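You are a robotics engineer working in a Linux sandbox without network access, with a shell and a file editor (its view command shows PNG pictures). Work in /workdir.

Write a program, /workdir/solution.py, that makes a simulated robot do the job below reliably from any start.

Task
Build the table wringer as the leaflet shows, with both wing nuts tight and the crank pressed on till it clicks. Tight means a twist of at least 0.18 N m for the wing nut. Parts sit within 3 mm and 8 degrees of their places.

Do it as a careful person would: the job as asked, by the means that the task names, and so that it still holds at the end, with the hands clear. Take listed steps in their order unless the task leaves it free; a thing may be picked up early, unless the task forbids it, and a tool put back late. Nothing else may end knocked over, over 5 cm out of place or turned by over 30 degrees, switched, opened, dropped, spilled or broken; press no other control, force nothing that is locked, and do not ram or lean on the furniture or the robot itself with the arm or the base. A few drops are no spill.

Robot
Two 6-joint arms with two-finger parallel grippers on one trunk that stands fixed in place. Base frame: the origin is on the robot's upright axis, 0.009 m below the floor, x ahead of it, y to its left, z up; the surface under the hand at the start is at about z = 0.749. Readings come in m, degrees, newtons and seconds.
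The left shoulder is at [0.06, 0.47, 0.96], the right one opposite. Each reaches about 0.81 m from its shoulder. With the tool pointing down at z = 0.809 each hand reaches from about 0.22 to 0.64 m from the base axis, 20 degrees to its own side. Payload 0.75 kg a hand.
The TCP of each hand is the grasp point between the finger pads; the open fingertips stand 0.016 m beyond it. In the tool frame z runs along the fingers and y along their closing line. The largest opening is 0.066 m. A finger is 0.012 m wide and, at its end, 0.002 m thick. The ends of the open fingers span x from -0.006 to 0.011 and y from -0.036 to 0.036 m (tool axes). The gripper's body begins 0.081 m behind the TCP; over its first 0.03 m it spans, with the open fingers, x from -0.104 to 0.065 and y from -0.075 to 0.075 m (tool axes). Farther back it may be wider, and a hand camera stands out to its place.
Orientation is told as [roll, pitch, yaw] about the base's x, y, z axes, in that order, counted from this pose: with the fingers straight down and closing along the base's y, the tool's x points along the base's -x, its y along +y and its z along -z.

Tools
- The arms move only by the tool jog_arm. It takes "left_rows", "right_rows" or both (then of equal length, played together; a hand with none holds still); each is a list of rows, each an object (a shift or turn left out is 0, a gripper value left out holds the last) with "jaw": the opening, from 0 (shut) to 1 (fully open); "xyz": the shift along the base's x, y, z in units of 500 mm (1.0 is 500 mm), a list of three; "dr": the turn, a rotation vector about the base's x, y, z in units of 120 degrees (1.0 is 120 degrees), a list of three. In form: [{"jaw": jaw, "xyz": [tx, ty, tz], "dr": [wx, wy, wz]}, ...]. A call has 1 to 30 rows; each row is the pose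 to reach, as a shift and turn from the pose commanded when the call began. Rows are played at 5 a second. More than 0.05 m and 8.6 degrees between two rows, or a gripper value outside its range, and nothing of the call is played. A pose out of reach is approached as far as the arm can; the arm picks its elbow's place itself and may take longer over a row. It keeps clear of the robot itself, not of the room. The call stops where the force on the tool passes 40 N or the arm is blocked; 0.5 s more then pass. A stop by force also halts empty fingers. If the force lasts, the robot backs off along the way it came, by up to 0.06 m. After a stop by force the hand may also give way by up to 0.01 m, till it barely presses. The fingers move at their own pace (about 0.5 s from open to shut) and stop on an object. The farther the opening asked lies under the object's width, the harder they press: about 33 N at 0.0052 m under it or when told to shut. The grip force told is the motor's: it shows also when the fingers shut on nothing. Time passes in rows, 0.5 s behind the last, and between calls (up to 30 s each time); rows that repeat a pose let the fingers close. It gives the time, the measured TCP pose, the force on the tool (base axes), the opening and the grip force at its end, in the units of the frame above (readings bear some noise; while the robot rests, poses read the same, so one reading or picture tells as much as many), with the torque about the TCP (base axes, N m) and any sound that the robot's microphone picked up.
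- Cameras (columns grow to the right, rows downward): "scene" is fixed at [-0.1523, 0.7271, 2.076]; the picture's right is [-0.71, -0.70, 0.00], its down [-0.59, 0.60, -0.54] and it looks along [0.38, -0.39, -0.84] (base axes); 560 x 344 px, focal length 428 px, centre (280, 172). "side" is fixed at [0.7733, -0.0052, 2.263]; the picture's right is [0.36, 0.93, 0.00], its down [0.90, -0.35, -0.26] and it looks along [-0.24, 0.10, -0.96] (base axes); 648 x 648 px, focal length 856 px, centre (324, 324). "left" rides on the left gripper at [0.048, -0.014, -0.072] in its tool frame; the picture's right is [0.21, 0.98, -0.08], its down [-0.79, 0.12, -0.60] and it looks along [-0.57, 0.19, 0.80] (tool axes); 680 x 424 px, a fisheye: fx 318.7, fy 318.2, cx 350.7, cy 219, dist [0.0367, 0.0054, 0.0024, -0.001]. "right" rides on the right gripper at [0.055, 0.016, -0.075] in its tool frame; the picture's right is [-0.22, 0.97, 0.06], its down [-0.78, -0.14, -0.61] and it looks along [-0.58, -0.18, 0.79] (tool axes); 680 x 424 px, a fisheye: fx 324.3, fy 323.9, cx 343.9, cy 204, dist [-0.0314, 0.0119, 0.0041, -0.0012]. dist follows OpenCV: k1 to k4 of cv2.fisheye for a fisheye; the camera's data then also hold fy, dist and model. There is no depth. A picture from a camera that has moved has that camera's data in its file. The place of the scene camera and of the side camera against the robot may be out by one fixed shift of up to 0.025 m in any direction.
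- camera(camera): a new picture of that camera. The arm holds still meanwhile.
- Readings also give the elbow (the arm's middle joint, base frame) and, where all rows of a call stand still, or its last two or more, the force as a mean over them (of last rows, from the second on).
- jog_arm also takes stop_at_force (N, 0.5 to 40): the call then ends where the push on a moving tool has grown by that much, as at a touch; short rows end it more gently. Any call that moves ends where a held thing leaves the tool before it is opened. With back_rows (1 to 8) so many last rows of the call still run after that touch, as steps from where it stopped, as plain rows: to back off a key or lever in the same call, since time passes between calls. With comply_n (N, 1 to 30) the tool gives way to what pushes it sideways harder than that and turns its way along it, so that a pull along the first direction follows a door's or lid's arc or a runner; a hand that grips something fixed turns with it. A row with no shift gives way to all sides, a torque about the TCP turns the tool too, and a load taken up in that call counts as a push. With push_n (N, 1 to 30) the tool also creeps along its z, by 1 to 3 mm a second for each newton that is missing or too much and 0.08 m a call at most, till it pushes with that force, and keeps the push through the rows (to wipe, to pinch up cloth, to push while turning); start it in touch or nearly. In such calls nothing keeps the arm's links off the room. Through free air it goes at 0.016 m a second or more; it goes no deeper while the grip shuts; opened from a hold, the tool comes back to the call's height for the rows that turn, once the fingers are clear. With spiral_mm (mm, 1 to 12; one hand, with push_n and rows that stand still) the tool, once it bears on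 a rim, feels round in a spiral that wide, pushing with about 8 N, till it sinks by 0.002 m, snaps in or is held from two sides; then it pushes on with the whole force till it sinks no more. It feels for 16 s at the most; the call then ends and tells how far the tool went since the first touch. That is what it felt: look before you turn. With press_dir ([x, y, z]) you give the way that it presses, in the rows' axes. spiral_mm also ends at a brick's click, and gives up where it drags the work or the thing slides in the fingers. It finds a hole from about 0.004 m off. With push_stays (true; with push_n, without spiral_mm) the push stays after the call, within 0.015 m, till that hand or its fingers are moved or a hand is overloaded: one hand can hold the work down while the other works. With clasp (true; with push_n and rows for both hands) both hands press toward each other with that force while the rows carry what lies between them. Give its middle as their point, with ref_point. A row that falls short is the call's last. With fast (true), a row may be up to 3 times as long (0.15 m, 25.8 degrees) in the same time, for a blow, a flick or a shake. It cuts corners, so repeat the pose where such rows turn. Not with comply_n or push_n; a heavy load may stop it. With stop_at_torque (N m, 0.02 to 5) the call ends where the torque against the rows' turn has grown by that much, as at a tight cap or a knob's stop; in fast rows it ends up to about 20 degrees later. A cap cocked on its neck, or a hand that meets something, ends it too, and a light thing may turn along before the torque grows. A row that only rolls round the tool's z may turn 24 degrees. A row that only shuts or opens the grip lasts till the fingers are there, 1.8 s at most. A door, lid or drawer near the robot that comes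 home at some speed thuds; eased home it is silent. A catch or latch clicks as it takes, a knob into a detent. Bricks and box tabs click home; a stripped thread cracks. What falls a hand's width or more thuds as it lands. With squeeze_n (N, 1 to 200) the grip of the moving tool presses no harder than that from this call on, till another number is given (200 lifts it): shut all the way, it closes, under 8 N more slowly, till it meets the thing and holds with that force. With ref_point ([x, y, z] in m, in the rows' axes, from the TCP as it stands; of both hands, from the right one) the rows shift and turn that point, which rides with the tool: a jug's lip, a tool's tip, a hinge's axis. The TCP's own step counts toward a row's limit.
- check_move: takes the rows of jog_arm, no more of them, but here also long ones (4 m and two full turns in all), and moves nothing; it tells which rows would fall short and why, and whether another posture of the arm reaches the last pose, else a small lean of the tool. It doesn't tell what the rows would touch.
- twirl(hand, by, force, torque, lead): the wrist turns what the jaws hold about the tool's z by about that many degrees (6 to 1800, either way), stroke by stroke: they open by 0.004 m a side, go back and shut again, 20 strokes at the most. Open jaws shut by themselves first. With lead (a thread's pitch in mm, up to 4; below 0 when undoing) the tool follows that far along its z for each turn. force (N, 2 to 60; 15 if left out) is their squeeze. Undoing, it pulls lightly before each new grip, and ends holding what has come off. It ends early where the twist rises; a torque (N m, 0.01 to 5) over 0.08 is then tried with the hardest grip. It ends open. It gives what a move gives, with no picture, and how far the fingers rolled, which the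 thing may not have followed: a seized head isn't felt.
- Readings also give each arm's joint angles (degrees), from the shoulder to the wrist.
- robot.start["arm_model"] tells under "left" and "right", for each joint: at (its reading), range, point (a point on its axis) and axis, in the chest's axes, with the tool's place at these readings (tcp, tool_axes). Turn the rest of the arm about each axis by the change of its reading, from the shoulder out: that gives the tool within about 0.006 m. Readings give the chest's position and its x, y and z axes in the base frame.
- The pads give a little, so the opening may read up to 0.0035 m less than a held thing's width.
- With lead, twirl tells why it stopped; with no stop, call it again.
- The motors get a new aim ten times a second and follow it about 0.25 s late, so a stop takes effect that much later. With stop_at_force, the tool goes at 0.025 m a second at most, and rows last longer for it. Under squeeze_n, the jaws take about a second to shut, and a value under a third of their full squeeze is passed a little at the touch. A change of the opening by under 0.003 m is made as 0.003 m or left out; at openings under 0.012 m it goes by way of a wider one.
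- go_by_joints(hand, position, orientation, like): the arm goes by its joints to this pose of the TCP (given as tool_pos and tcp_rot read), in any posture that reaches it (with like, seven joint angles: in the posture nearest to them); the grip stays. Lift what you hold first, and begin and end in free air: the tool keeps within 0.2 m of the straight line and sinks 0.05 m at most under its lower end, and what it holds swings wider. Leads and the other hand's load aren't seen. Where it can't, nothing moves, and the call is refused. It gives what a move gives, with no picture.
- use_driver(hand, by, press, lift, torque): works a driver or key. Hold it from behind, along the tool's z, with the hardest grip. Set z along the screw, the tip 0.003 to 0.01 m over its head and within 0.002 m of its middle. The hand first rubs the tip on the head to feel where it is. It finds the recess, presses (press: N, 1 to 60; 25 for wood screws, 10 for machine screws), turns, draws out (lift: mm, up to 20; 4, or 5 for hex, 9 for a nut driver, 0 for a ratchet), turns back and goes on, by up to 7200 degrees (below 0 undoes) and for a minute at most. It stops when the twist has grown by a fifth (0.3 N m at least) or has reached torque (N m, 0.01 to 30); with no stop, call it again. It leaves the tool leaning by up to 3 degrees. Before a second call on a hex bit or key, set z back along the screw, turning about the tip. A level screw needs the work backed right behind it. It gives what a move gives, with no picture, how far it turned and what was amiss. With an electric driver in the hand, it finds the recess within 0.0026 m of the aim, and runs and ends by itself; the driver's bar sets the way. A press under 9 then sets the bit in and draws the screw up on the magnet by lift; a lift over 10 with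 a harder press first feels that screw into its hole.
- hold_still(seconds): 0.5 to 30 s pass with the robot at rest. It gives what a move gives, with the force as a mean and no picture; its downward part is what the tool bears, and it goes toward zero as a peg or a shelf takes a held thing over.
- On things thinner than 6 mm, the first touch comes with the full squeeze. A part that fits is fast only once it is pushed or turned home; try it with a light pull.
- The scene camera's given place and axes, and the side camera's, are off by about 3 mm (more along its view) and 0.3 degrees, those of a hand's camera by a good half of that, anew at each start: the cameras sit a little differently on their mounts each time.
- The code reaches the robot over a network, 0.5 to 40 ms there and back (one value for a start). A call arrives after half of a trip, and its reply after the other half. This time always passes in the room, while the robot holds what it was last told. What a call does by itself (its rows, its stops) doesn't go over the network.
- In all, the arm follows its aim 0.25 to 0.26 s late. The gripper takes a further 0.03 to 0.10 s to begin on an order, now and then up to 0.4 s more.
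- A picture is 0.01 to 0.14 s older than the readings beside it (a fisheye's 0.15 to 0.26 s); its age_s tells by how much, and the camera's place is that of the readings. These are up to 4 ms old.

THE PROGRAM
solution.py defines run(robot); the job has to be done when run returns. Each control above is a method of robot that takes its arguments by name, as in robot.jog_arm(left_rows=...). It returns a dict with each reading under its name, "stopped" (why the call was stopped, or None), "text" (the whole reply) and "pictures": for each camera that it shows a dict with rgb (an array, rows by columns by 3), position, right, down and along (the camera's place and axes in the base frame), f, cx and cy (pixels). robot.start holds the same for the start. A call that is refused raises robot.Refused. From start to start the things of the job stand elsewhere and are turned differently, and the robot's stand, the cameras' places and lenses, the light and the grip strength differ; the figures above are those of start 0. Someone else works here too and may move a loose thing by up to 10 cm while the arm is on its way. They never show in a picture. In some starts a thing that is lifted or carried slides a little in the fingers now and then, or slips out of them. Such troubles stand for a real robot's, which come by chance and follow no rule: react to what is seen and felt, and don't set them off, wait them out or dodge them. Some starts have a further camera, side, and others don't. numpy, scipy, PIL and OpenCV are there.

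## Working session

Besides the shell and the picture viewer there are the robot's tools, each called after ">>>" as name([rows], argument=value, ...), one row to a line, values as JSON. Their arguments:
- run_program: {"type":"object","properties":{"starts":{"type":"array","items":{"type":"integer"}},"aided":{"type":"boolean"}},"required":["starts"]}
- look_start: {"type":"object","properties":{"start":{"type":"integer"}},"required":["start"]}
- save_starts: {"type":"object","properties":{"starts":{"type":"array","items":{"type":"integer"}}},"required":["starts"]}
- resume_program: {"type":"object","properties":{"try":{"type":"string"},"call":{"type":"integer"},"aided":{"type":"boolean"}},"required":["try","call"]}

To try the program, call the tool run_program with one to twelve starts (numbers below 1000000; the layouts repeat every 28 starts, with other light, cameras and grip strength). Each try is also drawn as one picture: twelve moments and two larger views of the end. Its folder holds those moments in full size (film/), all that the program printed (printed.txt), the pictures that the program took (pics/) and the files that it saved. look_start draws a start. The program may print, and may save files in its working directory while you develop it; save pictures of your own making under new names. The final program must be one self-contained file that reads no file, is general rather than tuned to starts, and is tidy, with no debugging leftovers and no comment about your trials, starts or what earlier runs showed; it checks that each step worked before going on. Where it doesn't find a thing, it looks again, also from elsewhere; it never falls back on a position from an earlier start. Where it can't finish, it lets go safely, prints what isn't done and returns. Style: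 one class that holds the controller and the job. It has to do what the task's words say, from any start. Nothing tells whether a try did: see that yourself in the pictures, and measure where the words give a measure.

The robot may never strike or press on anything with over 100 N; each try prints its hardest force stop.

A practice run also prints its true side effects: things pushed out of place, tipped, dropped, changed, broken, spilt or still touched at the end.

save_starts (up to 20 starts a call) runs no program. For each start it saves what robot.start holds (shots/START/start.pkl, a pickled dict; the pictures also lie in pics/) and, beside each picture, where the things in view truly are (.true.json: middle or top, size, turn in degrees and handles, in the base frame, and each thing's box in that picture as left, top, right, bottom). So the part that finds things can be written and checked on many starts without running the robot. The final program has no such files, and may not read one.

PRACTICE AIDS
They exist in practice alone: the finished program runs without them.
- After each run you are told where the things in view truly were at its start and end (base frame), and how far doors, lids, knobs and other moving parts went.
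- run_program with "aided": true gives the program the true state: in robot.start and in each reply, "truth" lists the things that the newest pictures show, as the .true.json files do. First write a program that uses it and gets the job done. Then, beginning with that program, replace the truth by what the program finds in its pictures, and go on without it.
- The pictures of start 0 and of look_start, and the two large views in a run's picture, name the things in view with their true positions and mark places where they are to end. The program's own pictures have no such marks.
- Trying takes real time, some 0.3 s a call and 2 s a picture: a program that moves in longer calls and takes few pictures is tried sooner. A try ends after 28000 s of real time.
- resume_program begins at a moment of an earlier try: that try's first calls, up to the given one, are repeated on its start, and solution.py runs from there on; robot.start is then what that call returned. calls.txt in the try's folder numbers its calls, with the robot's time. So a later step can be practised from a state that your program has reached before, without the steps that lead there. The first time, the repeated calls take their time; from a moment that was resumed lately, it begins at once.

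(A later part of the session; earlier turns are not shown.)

>>> run_program(starts=[56,57,60,62,65,70,71,74,75,78,80,83], aided=true)

```text
start 56: the program crashed; ended at 2 s after 1 calls; force stops 0; side effects: none; picture: runs/010_start56/film.png
truly, at the start (base frame, m): green wringer frame middle [0.581, 0.189, 0.851], turned 168.0 degrees; white drip pan middle [0.541, 0.429, 0.758], turned 36.0 degrees; wooden bearing block middle [0.248, -0.233, 0.759], turned 80.0 degrees; wooden bearing block middle [0.466, -0.202, 0.759], turned 179.0 degrees; brass pressure block middle [0.308, -0.094, 0.772], turned -63.0 degrees; brass pressure block middle [0.36, -0.154, 0.772], turned 34.0 degrees; red rubber buffer middle [0.314, 0.35, 0.758], turned 101.0 degrees; red rubber buffer middle [0.427, -0.075, 0.758], turned 125.0 degrees; cream drive roller middle [0.346, 0.115, 0.775], turned -11.0 degrees; grey top roller middle [0.275, 0.13, 0.775], turned 178.0 degrees; green top bar middle [0.425, 0.601, 0.756], turned 13.0 degrees; wing nut middle [0.33, -0.216, 0.756], turned -71.0 degrees; wing nut middle [0.413, 0.302, 0.756], turned 124.0 degrees; green wringer crank middle [0.591, -0.187, 0.762], turned -12.0 degrees; wooden roller rest middle [0.312, 0.128, 0.763], turned -92.0 degrees
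truly, at the end (base frame, m): green wringer frame middle [0.581, 0.189, 0.851], turned 168.0 degrees; white drip pan middle [0.541, 0.429, 0.758], turned 36.0 degrees; wooden bearing block middle [0.248, -0.233, 0.759], turned 80.0 degrees; wooden bearing block middle [0.466, -0.202, 0.759], turned 179.0 degrees; brass pressure block middle [0.308, -0.094, 0.772], turned -63.0 degrees; brass pressure block middle [0.36, -0.154, 0.772], turned 34.0 degrees; red rubber buffer middle [0.314, 0.35, 0.758], turned 101.0 degrees; red rubber buffer middle [0.427, -0.075, 0.758], turned 125.0 degrees; cream drive roller middle [0.346, 0.115, 0.775], turned -11.0 degrees; grey top roller middle [0.275, 0.13, 0.775], turned 178.0 degrees; green top bar middle [0.425, 0.601, 0.756], turned 13.0 degrees; wing nut middle [0.33, -0.216, 0.756], turned -71.0 degrees; wing nut middle [0.413, 0.302, 0.756], turned 124.0 degrees; green wringer crank middle [0.591, -0.187, 0.762], turned -12.0 degrees; wooden roller rest middle [0.312, 0.128, 0.763], turned -92.0 degrees
Traceback (most recent call last):
  File "solution.py", line 89, in run
    for h in SH: b.joint(h,polar(h,5,.24,-5,0))
                 ~~~~~~~^^^^^^^^^^^^^^^^^^^^^^^
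  File "solution.py", line 62, in joint
    Ts=[fk(h,q0+(q1-q0)*i/n) for i in range(n+1)]
                 ~~^~~
TypeError: unsupported operand type(s) for -: 'float' and 'NoneType'

start 57: the program ran to its end; ended at 102 s after 80 calls; force stops 0; side effects: none; picture: runs/010_start57/film.png
truly, at the start (base frame, m): green wringer frame middle [0.621, 0.173, 0.849], turned 155.0 degrees; white drip pan middle [0.482, 0.387, 0.753], turned -11.0 degrees; wooden bearing block middle [0.334, -0.34, 0.754], turned -3.0 degrees; wooden bearing block middle [0.676, 0.407, 0.754], turned 45.0 degrees; brass pressure block middle [0.549, -0.062, 0.767], turned 63.0 degrees; brass pressure block middle [0.357, -0.109, 0.767], turned 26.0 degrees; red rubber buffer middle [0.482, -0.33, 0.754], turned 1.0 degrees; red rubber buffer middle [0.335, -0.292, 0.754], turned 37.0 degrees; cream drive roller middle [0.4, 0.098, 0.767], turned -30.0 degrees; grey top roller middle [0.326, 0.129, 0.77], turned 174.0 degrees; green top bar middle [0.645, 0.535, 0.751], turned 3.0 degrees; wing nut middle [0.507, 0.633, 0.751], turned -102.0 degrees; wing nut middle [0.512, -0.136, 0.751], turned 160.0 degrees; green wringer crank middle [0.49, -0.215, 0.757], turned -12.0 degrees; wooden roller rest middle [0.364, 0.124, 0.758], turned -96.0 degrees
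truly, at the end (base frame, m): green wringer frame middle [0.621, 0.173, 0.849], turned 155.0 degrees; white drip pan middle [0.482, 0.387, 0.753], turned -11.0 degrees; wooden bearing block middle [0.334, -0.34, 0.754], turned -3.0 degrees; wooden bearing block middle [0.676, 0.407, 0.754], turned 45.0 degrees; brass pressure block middle [0.549, -0.062, 0.767], turned 63.0 degrees; brass pressure block middle [0.357, -0.109, 0.767], turned 26.0 degrees; red rubber buffer middle [0.482, -0.33, 0.754], turned 1.0 degrees; red rubber buffer middle [0.335, -0.292, 0.754], turned 37.0 degrees; cream drive roller middle [0.4, 0.098, 0.767], turned -30.0 degrees; grey top roller middle [0.326, 0.129, 0.77], turned 174.0 degrees; green top bar middle [0.645, 0.535, 0.751], turned 3.0 degrees; wing nut middle [0.507, 0.633, 0.751], turned -102.0 degrees; wing nut middle [0.512, -0.136, 0.751], turned 160.0 degrees; green wringer crank middle [0.49, -0.215, 0.757], turned -12.0 degrees

start 60: the program ran to its end; ended at 110 s after 76 calls; force stops 0; side effects: none; picture: runs/010_start60/film.png
truly, at the start (base frame, m): green wringer frame middle [0.671, 0.38, 0.838], turned 38.0 degrees; white drip pan middle [0.517, 0.603, 0.74], turned 7.0 degrees; wooden bearing block middle [0.285, 0.605, 0.741], turned -100.0 degrees; wooden bearing block middle [0.224, -0.041, 0.741], turned -157.0 degrees; brass pressure block middle [0.303, 0.091, 0.755], turned -118.0 degrees; brass pressure block middle [0.345, -0.087, 0.755], turned -84.0 degrees; red rubber buffer middle [0.56, -0.172, 0.741], turned -136.0 degrees; red rubber buffer middle [0.57, 0.145, 0.741], turned 105.0 degrees; cream drive roller middle [0.397, 0.303, 0.758], turned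 -7.0 degrees; grey top roller middle [0.325, 0.324, 0.758], turned 173.0 degrees; green top bar middle [0.415, 0.741, 0.738], turned 7.0 degrees; wing nut middle [0.514, 0.82, 0.739], turned -131.0 degrees; wing nut middle [0.549, 0.063, 0.739], turned -14.0 degrees; green wringer crank middle [0.424, -0.024, 0.744], turned 4.0 degrees; wooden roller rest middle [0.363, 0.32, 0.746], turned -97.0 degrees
truly, at the end (base frame, m): green wringer frame middle [0.671, 0.38, 0.838], turned 38.0 degrees; white drip pan middle [0.517, 0.603, 0.74], turned 7.0 degrees; wooden bearing block middle [0.285, 0.605, 0.741], turned -100.0 degrees; wooden bearing block middle [0.224, -0.041, 0.741], turned -157.0 degrees; brass pressure block middle [0.303, 0.091, 0.755], turned -118.0 degrees; brass pressure block middle [0.345, -0.087, 0.755], turned -84.0 degrees; red rubber buffer middle [0.56, -0.172, 0.741], turned -136.0 degrees; red rubber buffer middle [0.57, 0.145, 0.741], turned 105.0 degrees; cream drive roller middle [0.397, 0.303, 0.758], turned -7.0 degrees; grey top roller middle [0.325, 0.324, 0.758], turned 173.0 degrees; green top bar middle [0.415, 0.741, 0.738], turned 7.0 degrees; wing nut middle [0.514, 0.82, 0.739], turned -131.0 degrees; wing nut middle [0.549, 0.063, 0.739], turned -14.0 degrees; green wringer crank middle [0.424, -0.024, 0.744], turned 4.0 degrees; wooden roller rest middle [0.363, 0.32, 0.746], turned -97.0 degrees; pink conditioner flask middle [0.451, -0.716, 0.802], turned -94.0 degrees

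start 62: the program ran to its end; ended at 90 s after 68 calls; force stops 0; side effects: none; picture: runs/010_start62/film.png
truly, at the start (base frame, m): green wringer frame middle [0.471, 0.085, 0.854], turned -102.0 degrees; white drip pan middle [0.445, 0.329, 0.756], turned -1.0 degrees; wooden bearing block middle [0.549, -0.183, 0.757], turned -94.0 degrees; wooden bearing block middle [0.411, -0.159, 0.757], turned -117.0 degrees; brass pressure block middle [0.31, -0.291, 0.771], turned -155.0 degrees; brass pressure block middle [0.627, 0.029, 0.771], turned -151.0 degrees; red rubber buffer middle [0.403, -0.331, 0.757], turned 166.0 degrees; red rubber buffer middle [0.264, -0.184, 0.757], turned 101.0 degrees; cream drive roller middle [0.331, 0.034, 0.774], turned 178.0 degrees; grey top roller middle [0.257, 0.05, 0.774], turned -2.0 degrees; green top bar middle [0.385, 0.549, 0.754], turned 17.0 degrees; wing nut middle [0.593, 0.422, 0.754], turned -98.0 degrees; wing nut middle [0.345, 0.245, 0.754], turned -76.0 degrees; green wringer crank middle [0.505, -0.299, 0.76], turned 22.0 degrees; wooden roller rest middle [0.293, 0.048, 0.761], turned -92.0 degrees; wringer leaflet middle [0.717, -0.247, 0.886], turned -91.0 degrees
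truly, at the end (base frame, m): green wringer frame middle [0.471, 0.085, 0.854], turned -102.0 degrees; white drip pan middle [0.445, 0.329, 0.756], turned -1.0 degrees; wooden bearing block middle [0.549, -0.183, 0.757], turned -94.0 degrees; wooden bearing block middle [0.411, -0.159, 0.757], turned -117.0 degrees; brass pressure block middle [0.31, -0.291, 0.771], turned -155.0 degrees; brass pressure block middle [0.627, 0.029, 0.771], turned -151.0 degrees; red rubber buffer middle [0.403, -0.331, 0.757], turned 166.0 degrees; red rubber buffer middle [0.264, -0.184, 0.757], turned 101.0 degrees; cream drive roller middle [0.331, 0.034, 0.774], turned 178.0 degrees; grey top roller middle [0.257, 0.05, 0.774], turned -2.0 degrees; green top bar middle [0.385, 0.549, 0.754], turned 17.0 degrees; wing nut middle [0.593, 0.422, 0.754], turned -98.0 degrees; wing nut middle [0.345, 0.245, 0.754], turned -76.0 degrees; green wringer crank middle [0.505, -0.299, 0.76], turned 22.0 degrees

start 65: the program ran to its end; ended at 103 s after 76 calls; force stops 0; side effects: none; picture: runs/010_start65/film.png
truly, at the start (base frame, m): green wringer frame middle [0.53, -0.019, 0.858], turned -72.0 degrees; white drip pan middle [0.511, 0.29, 0.758], turned 62.0 degrees; wooden bearing block middle [0.292, -0.316, 0.759], turned 88.0 degrees; wooden bearing block middle [0.339, 0.52, 0.759], turned -94.0 degrees; brass pressure block middle [0.321, -0.403, 0.773], turned -134.0 degrees; brass pressure block middle [0.626, -0.267, 0.773], turned -107.0 degrees; red rubber buffer middle [0.231, 0.563, 0.758], turned -106.0 degrees; red rubber buffer middle [0.306, -0.167, 0.758], turned 141.0 degrees; cream drive roller middle [0.369, 0.101, 0.776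], turned 4.0 degrees; grey top roller middle [0.292, 0.108, 0.776], turned -176.0 degrees; green top bar middle [0.459, 0.445, 0.756], turned 15.0 degrees; wing nut middle [0.306, -0.109, 0.756], turned -177.0 degrees; wing nut middle [0.34, -0.202, 0.756], turned -73.0 degrees; green wringer crank middle [0.487, -0.283, 0.762], turned 11.0 degrees; wooden roller rest middle [0.331, 0.111, 0.763], turned -86.0 degrees
truly, at the end (base frame, m): green wringer frame middle [0.53, -0.019, 0.858], turned -72.0 degrees; white drip pan middle [0.511, 0.29, 0.758], turned 62.0 degrees; wooden bearing block middle [0.292, -0.316, 0.759], turned 88.0 degrees; wooden bearing block middle [0.339, 0.52, 0.759], turned -94.0 degrees; brass pressure block middle [0.321, -0.403, 0.773], turned -134.0 degrees; brass pressure block middle [0.626, -0.267, 0.773], turned -107.0 degrees; red rubber buffer middle [0.231, 0.563, 0.758], turned -106.0 degrees; red rubber buffer middle [0.306, -0.167, 0.758], turned 141.0 degrees; cream drive roller middle [0.369, 0.101, 0.776], turned 4.0 degrees; grey top roller middle [0.292, 0.108, 0.776], turned -176.0 degrees; green top bar middle [0.459, 0.445, 0.756], turned 15.0 degrees; wing nut middle [0.306, -0.109, 0.756], turned -177.0 degrees; wing nut middle [0.34, -0.202, 0.756], turned -73.0 degrees; green wringer crank middle [0.487, -0.283, 0.762], turned 11.0 degrees

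start 70: the program ran to its end; ended at 101 s after 76 calls; force stops 0; side effects: none; picture: runs/010_start70/film.png
truly, at the start (base frame, m): green wringer frame middle [0.561, 0.175, 0.847], turned 73.0 degrees; white drip pan middle [0.514, 0.423, 0.745], turned 1.0 degrees; wooden bearing block middle [0.287, -0.138, 0.746], turned 123.0 degrees; wooden bearing block middle [0.359, -0.137, 0.746], turned 134.0 degrees; brass pressure block middle [0.374, -0.203, 0.76], turned -61.0 degrees; brass pressure block middle [0.581, -0.164, 0.76], turned 134.0 degrees; red rubber buffer middle [0.235, -0.267, 0.746], turned -179.0 degrees; red rubber buffer middle [0.311, -0.04, 0.746], turned 7.0 degrees; cream drive roller middle [0.406, 0.134, 0.759], turned 18.0 degrees; grey top roller middle [0.317, 0.181, 0.763], turned -175.0 degrees; green top bar middle [0.579, 0.57, 0.743], turned -20.0 degrees; wing nut middle [0.488, 0.527, 0.743], turned -98.0 degrees; wing nut middle [0.34, 0.449, 0.743], turned 110.0 degrees; green wringer crank middle [0.501, -0.128, 0.749], turned -31.0 degrees; wooden roller rest middle [0.351, 0.172, 0.75], turned -96.0 degrees
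truly, at the end (base frame, m): green wringer frame middle [0.561, 0.175, 0.847], turned 73.0 degrees; white drip pan middle [0.514, 0.423, 0.745], turned 1.0 degrees; wooden bearing block middle [0.287, -0.138, 0.746], turned 123.0 degrees; wooden bearing block middle [0.359, -0.137, 0.746], turned 134.0 degrees; brass pressure block middle [0.374, -0.203, 0.76], turned -61.0 degrees; brass pressure block middle [0.581, -0.164, 0.76], turned 134.0 degrees; red rubber buffer middle [0.235, -0.267, 0.746], turned -179.0 degrees; red rubber buffer middle [0.311, -0.04, 0.746], turned 7.0 degrees; cream drive roller middle [0.406, 0.134, 0.759], turned 18.0 degrees; grey top roller middle [0.317, 0.181, 0.763], turned -175.0 degrees; green top bar middle [0.579, 0.57, 0.743], turned -20.0 degrees; wing nut middle [0.488, 0.527, 0.743], turned -98.0 degrees; wing nut middle [0.34, 0.449, 0.743], turned 110.0 degrees; green wringer crank middle [0.501, -0.128, 0.749], turned -31.0 degrees

start 71: the program ran to its end; ended at 95 s after 72 calls; force stops 0; side effects: none; picture: runs/010_start71/film.png
truly, at the start (base frame, m): green wringer frame middle [0.571, 0.009, 0.829], turned 97.0 degrees; white drip pan middle [0.519, 0.283, 0.741], turned 8.0 degrees; wooden bearing block middle [0.553, -0.341, 0.742], turned -78.0 degrees; wooden bearing block middle [0.361, 0.181, 0.742], turned 5.0 degrees; brass pressure block middle [0.661, -0.198, 0.754], turned 13.0 degrees; brass pressure block middle [0.397, -0.45, 0.754], turned 40.0 degrees; red rubber buffer middle [0.523, -0.455, 0.742], turned -174.0 degrees; red rubber buffer middle [0.357, -0.391, 0.742], turned 94.0 degrees; cream drive roller middle [0.438, -0.096, 0.757], turned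 3.0 degrees; grey top roller middle [0.37, -0.088, 0.757], turned -177.0 degrees; green top bar middle [0.517, 0.49, 0.739], turned 150.0 degrees; wing nut middle [0.464, -0.331, 0.74], turned 178.0 degrees; wing nut middle [0.346, 0.319, 0.74], turned 45.0 degrees; green wringer crank middle [0.628, -0.305, 0.745], turned -6.0 degrees; wooden roller rest middle [0.405, -0.087, 0.746], turned -87.0 degrees
truly, at the end (base frame, m): green wringer frame middle [0.571, 0.009, 0.829], turned 97.0 degrees; white drip pan middle [0.519, 0.283, 0.741], turned 8.0 degrees; wooden bearing block middle [0.553, -0.341, 0.742], turned -78.0 degrees; wooden bearing block middle [0.361, 0.181, 0.742], turned 5.0 degrees; brass pressure block middle [0.661, -0.198, 0.754], turned 13.0 degrees; brass pressure block middle [0.397, -0.45, 0.754], turned 40.0 degrees; red rubber buffer middle [0.523, -0.455, 0.742], turned -174.0 degrees; red rubber buffer middle [0.357, -0.391, 0.742], turned 94.0 degrees; cream drive roller middle [0.438, -0.096, 0.757], turned 3.0 degrees; grey top roller middle [0.37, -0.088, 0.757], turned -177.0 degrees; green top bar middle [0.517, 0.49, 0.739], turned 150.0 degrees; wing nut middle [0.464, -0.331, 0.74], turned 178.0 degrees; wing nut middle [0.346, 0.319, 0.74], turned 45.0 degrees; green wringer crank middle [0.628, -0.305, 0.745], turned -6.0 degrees

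start 74: the program ran to its end; ended at 97 s after 72 calls; force stops 0; side effects: none; picture: runs/010_start74/film.png
truly, at the start (base frame, m): green wringer frame middle [0.494, 0.28, 0.851], turned -97.0 degrees; white drip pan middle [0.484, 0.575, 0.75], turned -168.0 degrees; wooden bearing block middle [0.274, 0.091, 0.751], turned 131.0 degrees; wooden bearing block middle [0.405, -0.104, 0.751], turned 22.0 degrees; brass pressure block middle [0.24, -0.049, 0.765], turned -94.0 degrees; brass pressure block middle [0.28, -0.129, 0.765], turned 94.0 degrees; red rubber buffer middle [0.471, 0.08, 0.751], turned -109.0 degrees; red rubber buffer middle [0.254, 0.687, 0.751], turned 79.0 degrees; cream drive roller middle [0.345, 0.321, 0.765], turned -32.0 degrees; grey top roller middle [0.251, 0.331, 0.768], turned 175.0 degrees; green top bar middle [0.553, 0.719, 0.748], turned -11.0 degrees; wing nut middle [0.366, 0.272, 0.748], turned 167.0 degrees; wing nut middle [0.25, 0.041, 0.748], turned -97.0 degrees; green wringer crank middle [0.383, 0.041, 0.755], turned 9.0 degrees; wooden roller rest middle [0.291, 0.327, 0.756], turned -95.0 degrees; wringer leaflet middle [0.68, 0.018, 0.879], turned -100.0 degrees
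truly, at the end (base frame, m): green wringer frame middle [0.494, 0.28, 0.851], turned -97.0 degrees; white drip pan middle [0.484, 0.575, 0.75], turned -168.0 degrees; wooden bearing block middle [0.274, 0.091, 0.751], turned 131.0 degrees; wooden bearing block middle [0.405, -0.104, 0.751], turned 22.0 degrees; brass pressure block middle [0.24, -0.049, 0.765], turned -94.0 degrees; brass pressure block middle [0.28, -0.129, 0.765], turned 94.0 degrees; red rubber buffer middle [0.471, 0.08, 0.751], turned -109.0 degrees; red rubber buffer middle [0.254, 0.687, 0.751], turned 79.0 degrees; cream drive roller middle [0.345, 0.321, 0.765], turned -32.0 degrees; grey top roller middle [0.251, 0.331, 0.768], turned 175.0 degrees; green top bar middle [0.553, 0.719, 0.748], turned -11.0 degrees; wing nut middle [0.366, 0.272, 0.748], turned 167.0 degrees; wing nut middle [0.25, 0.041, 0.748], turned -97.0 degrees; green wringer crank middle [0.383, 0.041, 0.755], turned 9.0 degrees; wooden roller rest middle [0.291, 0.327, 0.756], turned -95.0 degrees; pink conditioner flask middle [0.384, -0.741, 0.812], turned -95.0 degrees

start 75: the program ran to its end; ended at 83 s after 64 calls; force stops 0; side effects: none; picture: runs/010_start75/film.png
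truly, at the start (base frame, m): green wringer frame middle [0.561, 0.129, 0.833], turned -44.0 degrees; white drip pan middle [0.416, 0.357, 0.741], turned -7.0 degrees; wooden bearing block middle [0.408, -0.429, 0.742], turned 152.0 degrees; wooden bearing block middle [0.337, 0.243, 0.742], turned -59.0 degrees; brass pressure block middle [0.396, 0.113, 0.754], turned 10.0 degrees; brass pressure block middle [0.571, -0.162, 0.754], turned 97.0 degrees; red rubber buffer middle [0.376, 0.265, 0.741], turned -21.0 degrees; red rubber buffer middle [0.288, -0.289, 0.741], turned -152.0 degrees; cream drive roller middle [0.263, 0.016, 0.757], turned 8.0 degrees; grey top roller middle [0.335, 0.014, 0.757], turned 8.0 degrees; green top bar middle [0.384, 0.511, 0.739], turned 22.0 degrees; wing nut middle [0.426, -0.267, 0.739], turned -171.0 degrees; wing nut middle [0.519, -0.126, 0.739], turned -55.0 degrees; green wringer crank middle [0.578, -0.29, 0.744], turned -7.0 degrees; wooden roller rest middle [0.299, 0.021, 0.746], turned -82.0 degrees
truly, at the end (base frame, m): green wringer frame middle [0.561, 0.129, 0.833], turned -44.0 degrees; white drip pan middle [0.416, 0.357, 0.741], turned -7.0 degrees; wooden bearing block middle [0.408, -0.429, 0.742], turned 152.0 degrees; wooden bearing block middle [0.337, 0.243, 0.742], turned -59.0 degrees; brass pressure block middle [0.396, 0.113, 0.754], turned 10.0 degrees; brass pressure block middle [0.571, -0.162, 0.754], turned 97.0 degrees; red rubber buffer middle [0.376, 0.265, 0.741], turned -21.0 degrees; red rubber buffer middle [0.288, -0.289, 0.741], turned -152.0 degrees; cream drive roller middle [0.263, 0.016, 0.757], turned 8.0 degrees; grey top roller middle [0.335, 0.014, 0.757], turned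 8.0 degrees; green top bar middle [0.384, 0.511, 0.739], turned 22.0 degrees; wing nut middle [0.426, -0.267, 0.739], turned -171.0 degrees; wing nut middle [0.519, -0.126, 0.739], turned -55.0 degrees; green wringer crank middle [0.578, -0.29, 0.744], turned -7.0 degrees

start 78: the program ran to its end; ended at 90 s after 68 calls; force stops 0; side effects: none; picture: runs/010_start78/film.png
truly, at the start (base frame, m): green wringer frame middle [0.499, 0.04, 0.84], turned -96.0 degrees; white drip pan middle [0.5, 0.391, 0.747], turned 2.0 degrees; wooden bearing block middle [0.39, -0.161, 0.748], turned 63.0 degrees; wooden bearing block middle [0.226, 0.32, 0.748], turned -70.0 degrees; brass pressure block middle [0.307, -0.247, 0.761], turned -163.0 degrees; brass pressure block middle [0.273, -0.125, 0.761], turned -27.0 degrees; red rubber buffer middle [0.466, -0.346, 0.748], turned 8.0 degrees; red rubber buffer middle [0.327, -0.082, 0.748], turned -91.0 degrees; cream drive roller middle [0.346, 0.103, 0.763], turned -17.0 degrees; grey top roller middle [0.262, 0.135, 0.763], turned 162.0 degrees; green top bar middle [0.372, 0.55, 0.745], turned -171.0 degrees; wing nut middle [0.267, 0.374, 0.745], turned 57.0 degrees; wing nut middle [0.336, -0.3, 0.745], turned 48.0 degrees; green wringer crank middle [0.531, -0.183, 0.751], turned 30.0 degrees; wooden roller rest middle [0.317, 0.124, 0.752], turned -107.0 degrees; wringer leaflet middle [0.749, -0.156, 0.866], turned -89.0 degrees
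truly, at the end (base frame, m): green wringer frame middle [0.499, 0.04, 0.84], turned -96.0 degrees; white drip pan middle [0.5, 0.391, 0.747], turned 2.0 degrees; wooden bearing block middle [0.39, -0.161, 0.748], turned 63.0 degrees; wooden bearing block middle [0.226, 0.32, 0.748], turned -70.0 degrees; brass pressure block middle [0.307, -0.247, 0.761], turned -163.0 degrees; brass pressure block middle [0.273, -0.125, 0.761], turned -27.0 degrees; red rubber buffer middle [0.466, -0.346, 0.748], turned 8.0 degrees; red rubber buffer middle [0.327, -0.082, 0.748], turned -91.0 degrees; cream drive roller middle [0.346, 0.103, 0.763], turned -17.0 degrees; grey top roller middle [0.262, 0.135, 0.763], turned 162.0 degrees; green top bar middle [0.372, 0.55, 0.745], turned -171.0 degrees; wing nut middle [0.267, 0.374, 0.745], turned 57.0 degrees; wing nut middle [0.336, -0.3, 0.745], turned 48.0 degrees; green wringer crank middle [0.531, -0.183, 0.751], turned 30.0 degrees

start 80: the program ran to its end; ended at 88 s after 68 calls; force stops 0; side effects: none; picture: runs/010_start80/film.png
truly, at the start (base frame, m): green wringer frame middle [0.476, -0.09, 0.854], turned -113.0 degrees; white drip pan middle [0.563, 0.182, 0.753], turned -3.0 degrees; wooden bearing block middle [0.399, -0.408, 0.754], turned 43.0 degrees; wooden bearing block middle [0.296, -0.497, 0.754], turned 108.0 degrees; brass pressure block middle [0.312, -0.265, 0.768], turned 50.0 degrees; brass pressure block middle [0.541, -0.294, 0.768], turned -20.0 degrees; red rubber buffer middle [0.264, 0.325, 0.754], turned 34.0 degrees; red rubber buffer middle [0.338, 0.264, 0.754], turned -83.0 degrees; cream drive roller middle [0.326, -0.009, 0.771], turned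 -7.0 degrees; grey top roller middle [0.251, 0.014, 0.771], turned 173.0 degrees; green top bar middle [0.596, 0.483, 0.751], turned 24.0 degrees; wing nut middle [0.398, -0.327, 0.751], turned 119.0 degrees; wing nut middle [0.268, -0.339, 0.751], turned -53.0 degrees; green wringer crank middle [0.506, -0.37, 0.757], turned 1.0 degrees; wooden roller rest middle [0.29, 0.009, 0.758], turned -97.0 degrees; wringer leaflet middle [0.746, -0.296, 0.885], turned -87.0 degrees
truly, at the end (base frame, m): green wringer frame middle [0.476, -0.09, 0.854], turned -113.0 degrees; white drip pan middle [0.563, 0.182, 0.753], turned -3.0 degrees; wooden bearing block middle [0.399, -0.408, 0.754], turned 43.0 degrees; wooden bearing block middle [0.296, -0.497, 0.754], turned 108.0 degrees; brass pressure block middle [0.312, -0.265, 0.768], turned 50.0 degrees; brass pressure block middle [0.541, -0.294, 0.768], turned -20.0 degrees; red rubber buffer middle [0.264, 0.325, 0.754], turned 34.0 degrees; red rubber buffer middle [0.338, 0.264, 0.754], turned -83.0 degrees; cream drive roller middle [0.326, -0.009, 0.771], turned -7.0 degrees; grey top roller middle [0.251, 0.014, 0.771], turned 173.0 degrees; green top bar middle [0.596, 0.483, 0.751], turned 24.0 degrees; wing nut middle [0.398, -0.327, 0.751], turned 119.0 degrees; wing nut middle [0.268, -0.339, 0.751], turned -53.0 degrees; green wringer crank middle [0.506, -0.37, 0.757], turned 1.0 degrees

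start 83: the program ran to its end; ended at 86 s after 68 calls; force stops 0; side effects: none; picture: runs/010_start83/film.png
truly, at the start (base frame, m): green wringer frame middle [0.54, -0.071, 0.844], turned 72.0 degrees; white drip pan middle [0.613, 0.232, 0.751], turned 95.0 degrees; wooden bearing block middle [0.439, -0.545, 0.752], turned -102.0 degrees; wooden bearing block middle [0.639, -0.396, 0.752], turned -83.0 degrees; brass pressure block middle [0.354, -0.271, 0.765], turned 10.0 degrees; brass pressure block middle [0.683, -0.353, 0.765], turned 34.0 degrees; red rubber buffer middle [0.31, -0.341, 0.752], turned 81.0 degrees; red rubber buffer middle [0.32, -0.195, 0.752], turned -102.0 degrees; cream drive roller middle [0.405, -0.023, 0.765], turned -17.0 degrees; grey top roller middle [0.33, -0.003, 0.768], turned -177.0 degrees; green top bar middle [0.56, 0.536, 0.749], turned -172.0 degrees; wing nut middle [0.464, 0.329, 0.749], turned 121.0 degrees; wing nut middle [0.382, 0.206, 0.749], turned 62.0 degrees; green wringer crank middle [0.473, -0.359, 0.755], turned -8.0 degrees; wooden roller rest middle [0.367, -0.001, 0.756], turned -87.0 degrees
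truly, at the end (base frame, m): green wringer frame middle [0.54, -0.071, 0.844], turned 72.0 degrees; white drip pan middle [0.613, 0.232, 0.751], turned 95.0 degrees; wooden bearing block middle [0.439, -0.545, 0.752], turned -102.0 degrees; wooden bearing block middle [0.639, -0.396, 0.752], turned -83.0 degrees; brass pressure block middle [0.354, -0.271, 0.765], turned 10.0 degrees; brass pressure block middle [0.683, -0.353, 0.765], turned 34.0 degrees; red rubber buffer middle [0.31, -0.341, 0.752], turned 81.0 degrees; red rubber buffer middle [0.32, -0.195, 0.752], turned -102.0 degrees; cream drive roller middle [0.405, -0.023, 0.765], turned -17.0 degrees; grey top roller middle [0.33, -0.003, 0.768], turned -177.0 degrees; green top bar middle [0.56, 0.536, 0.749], turned -172.0 degrees; wing nut middle [0.464, 0.329, 0.749], turned 121.0 degrees; wing nut middle [0.382, 0.206, 0.749], turned 62.0 degrees; green wringer crank middle [0.473, -0.359, 0.755], turned -8.0 degrees
```

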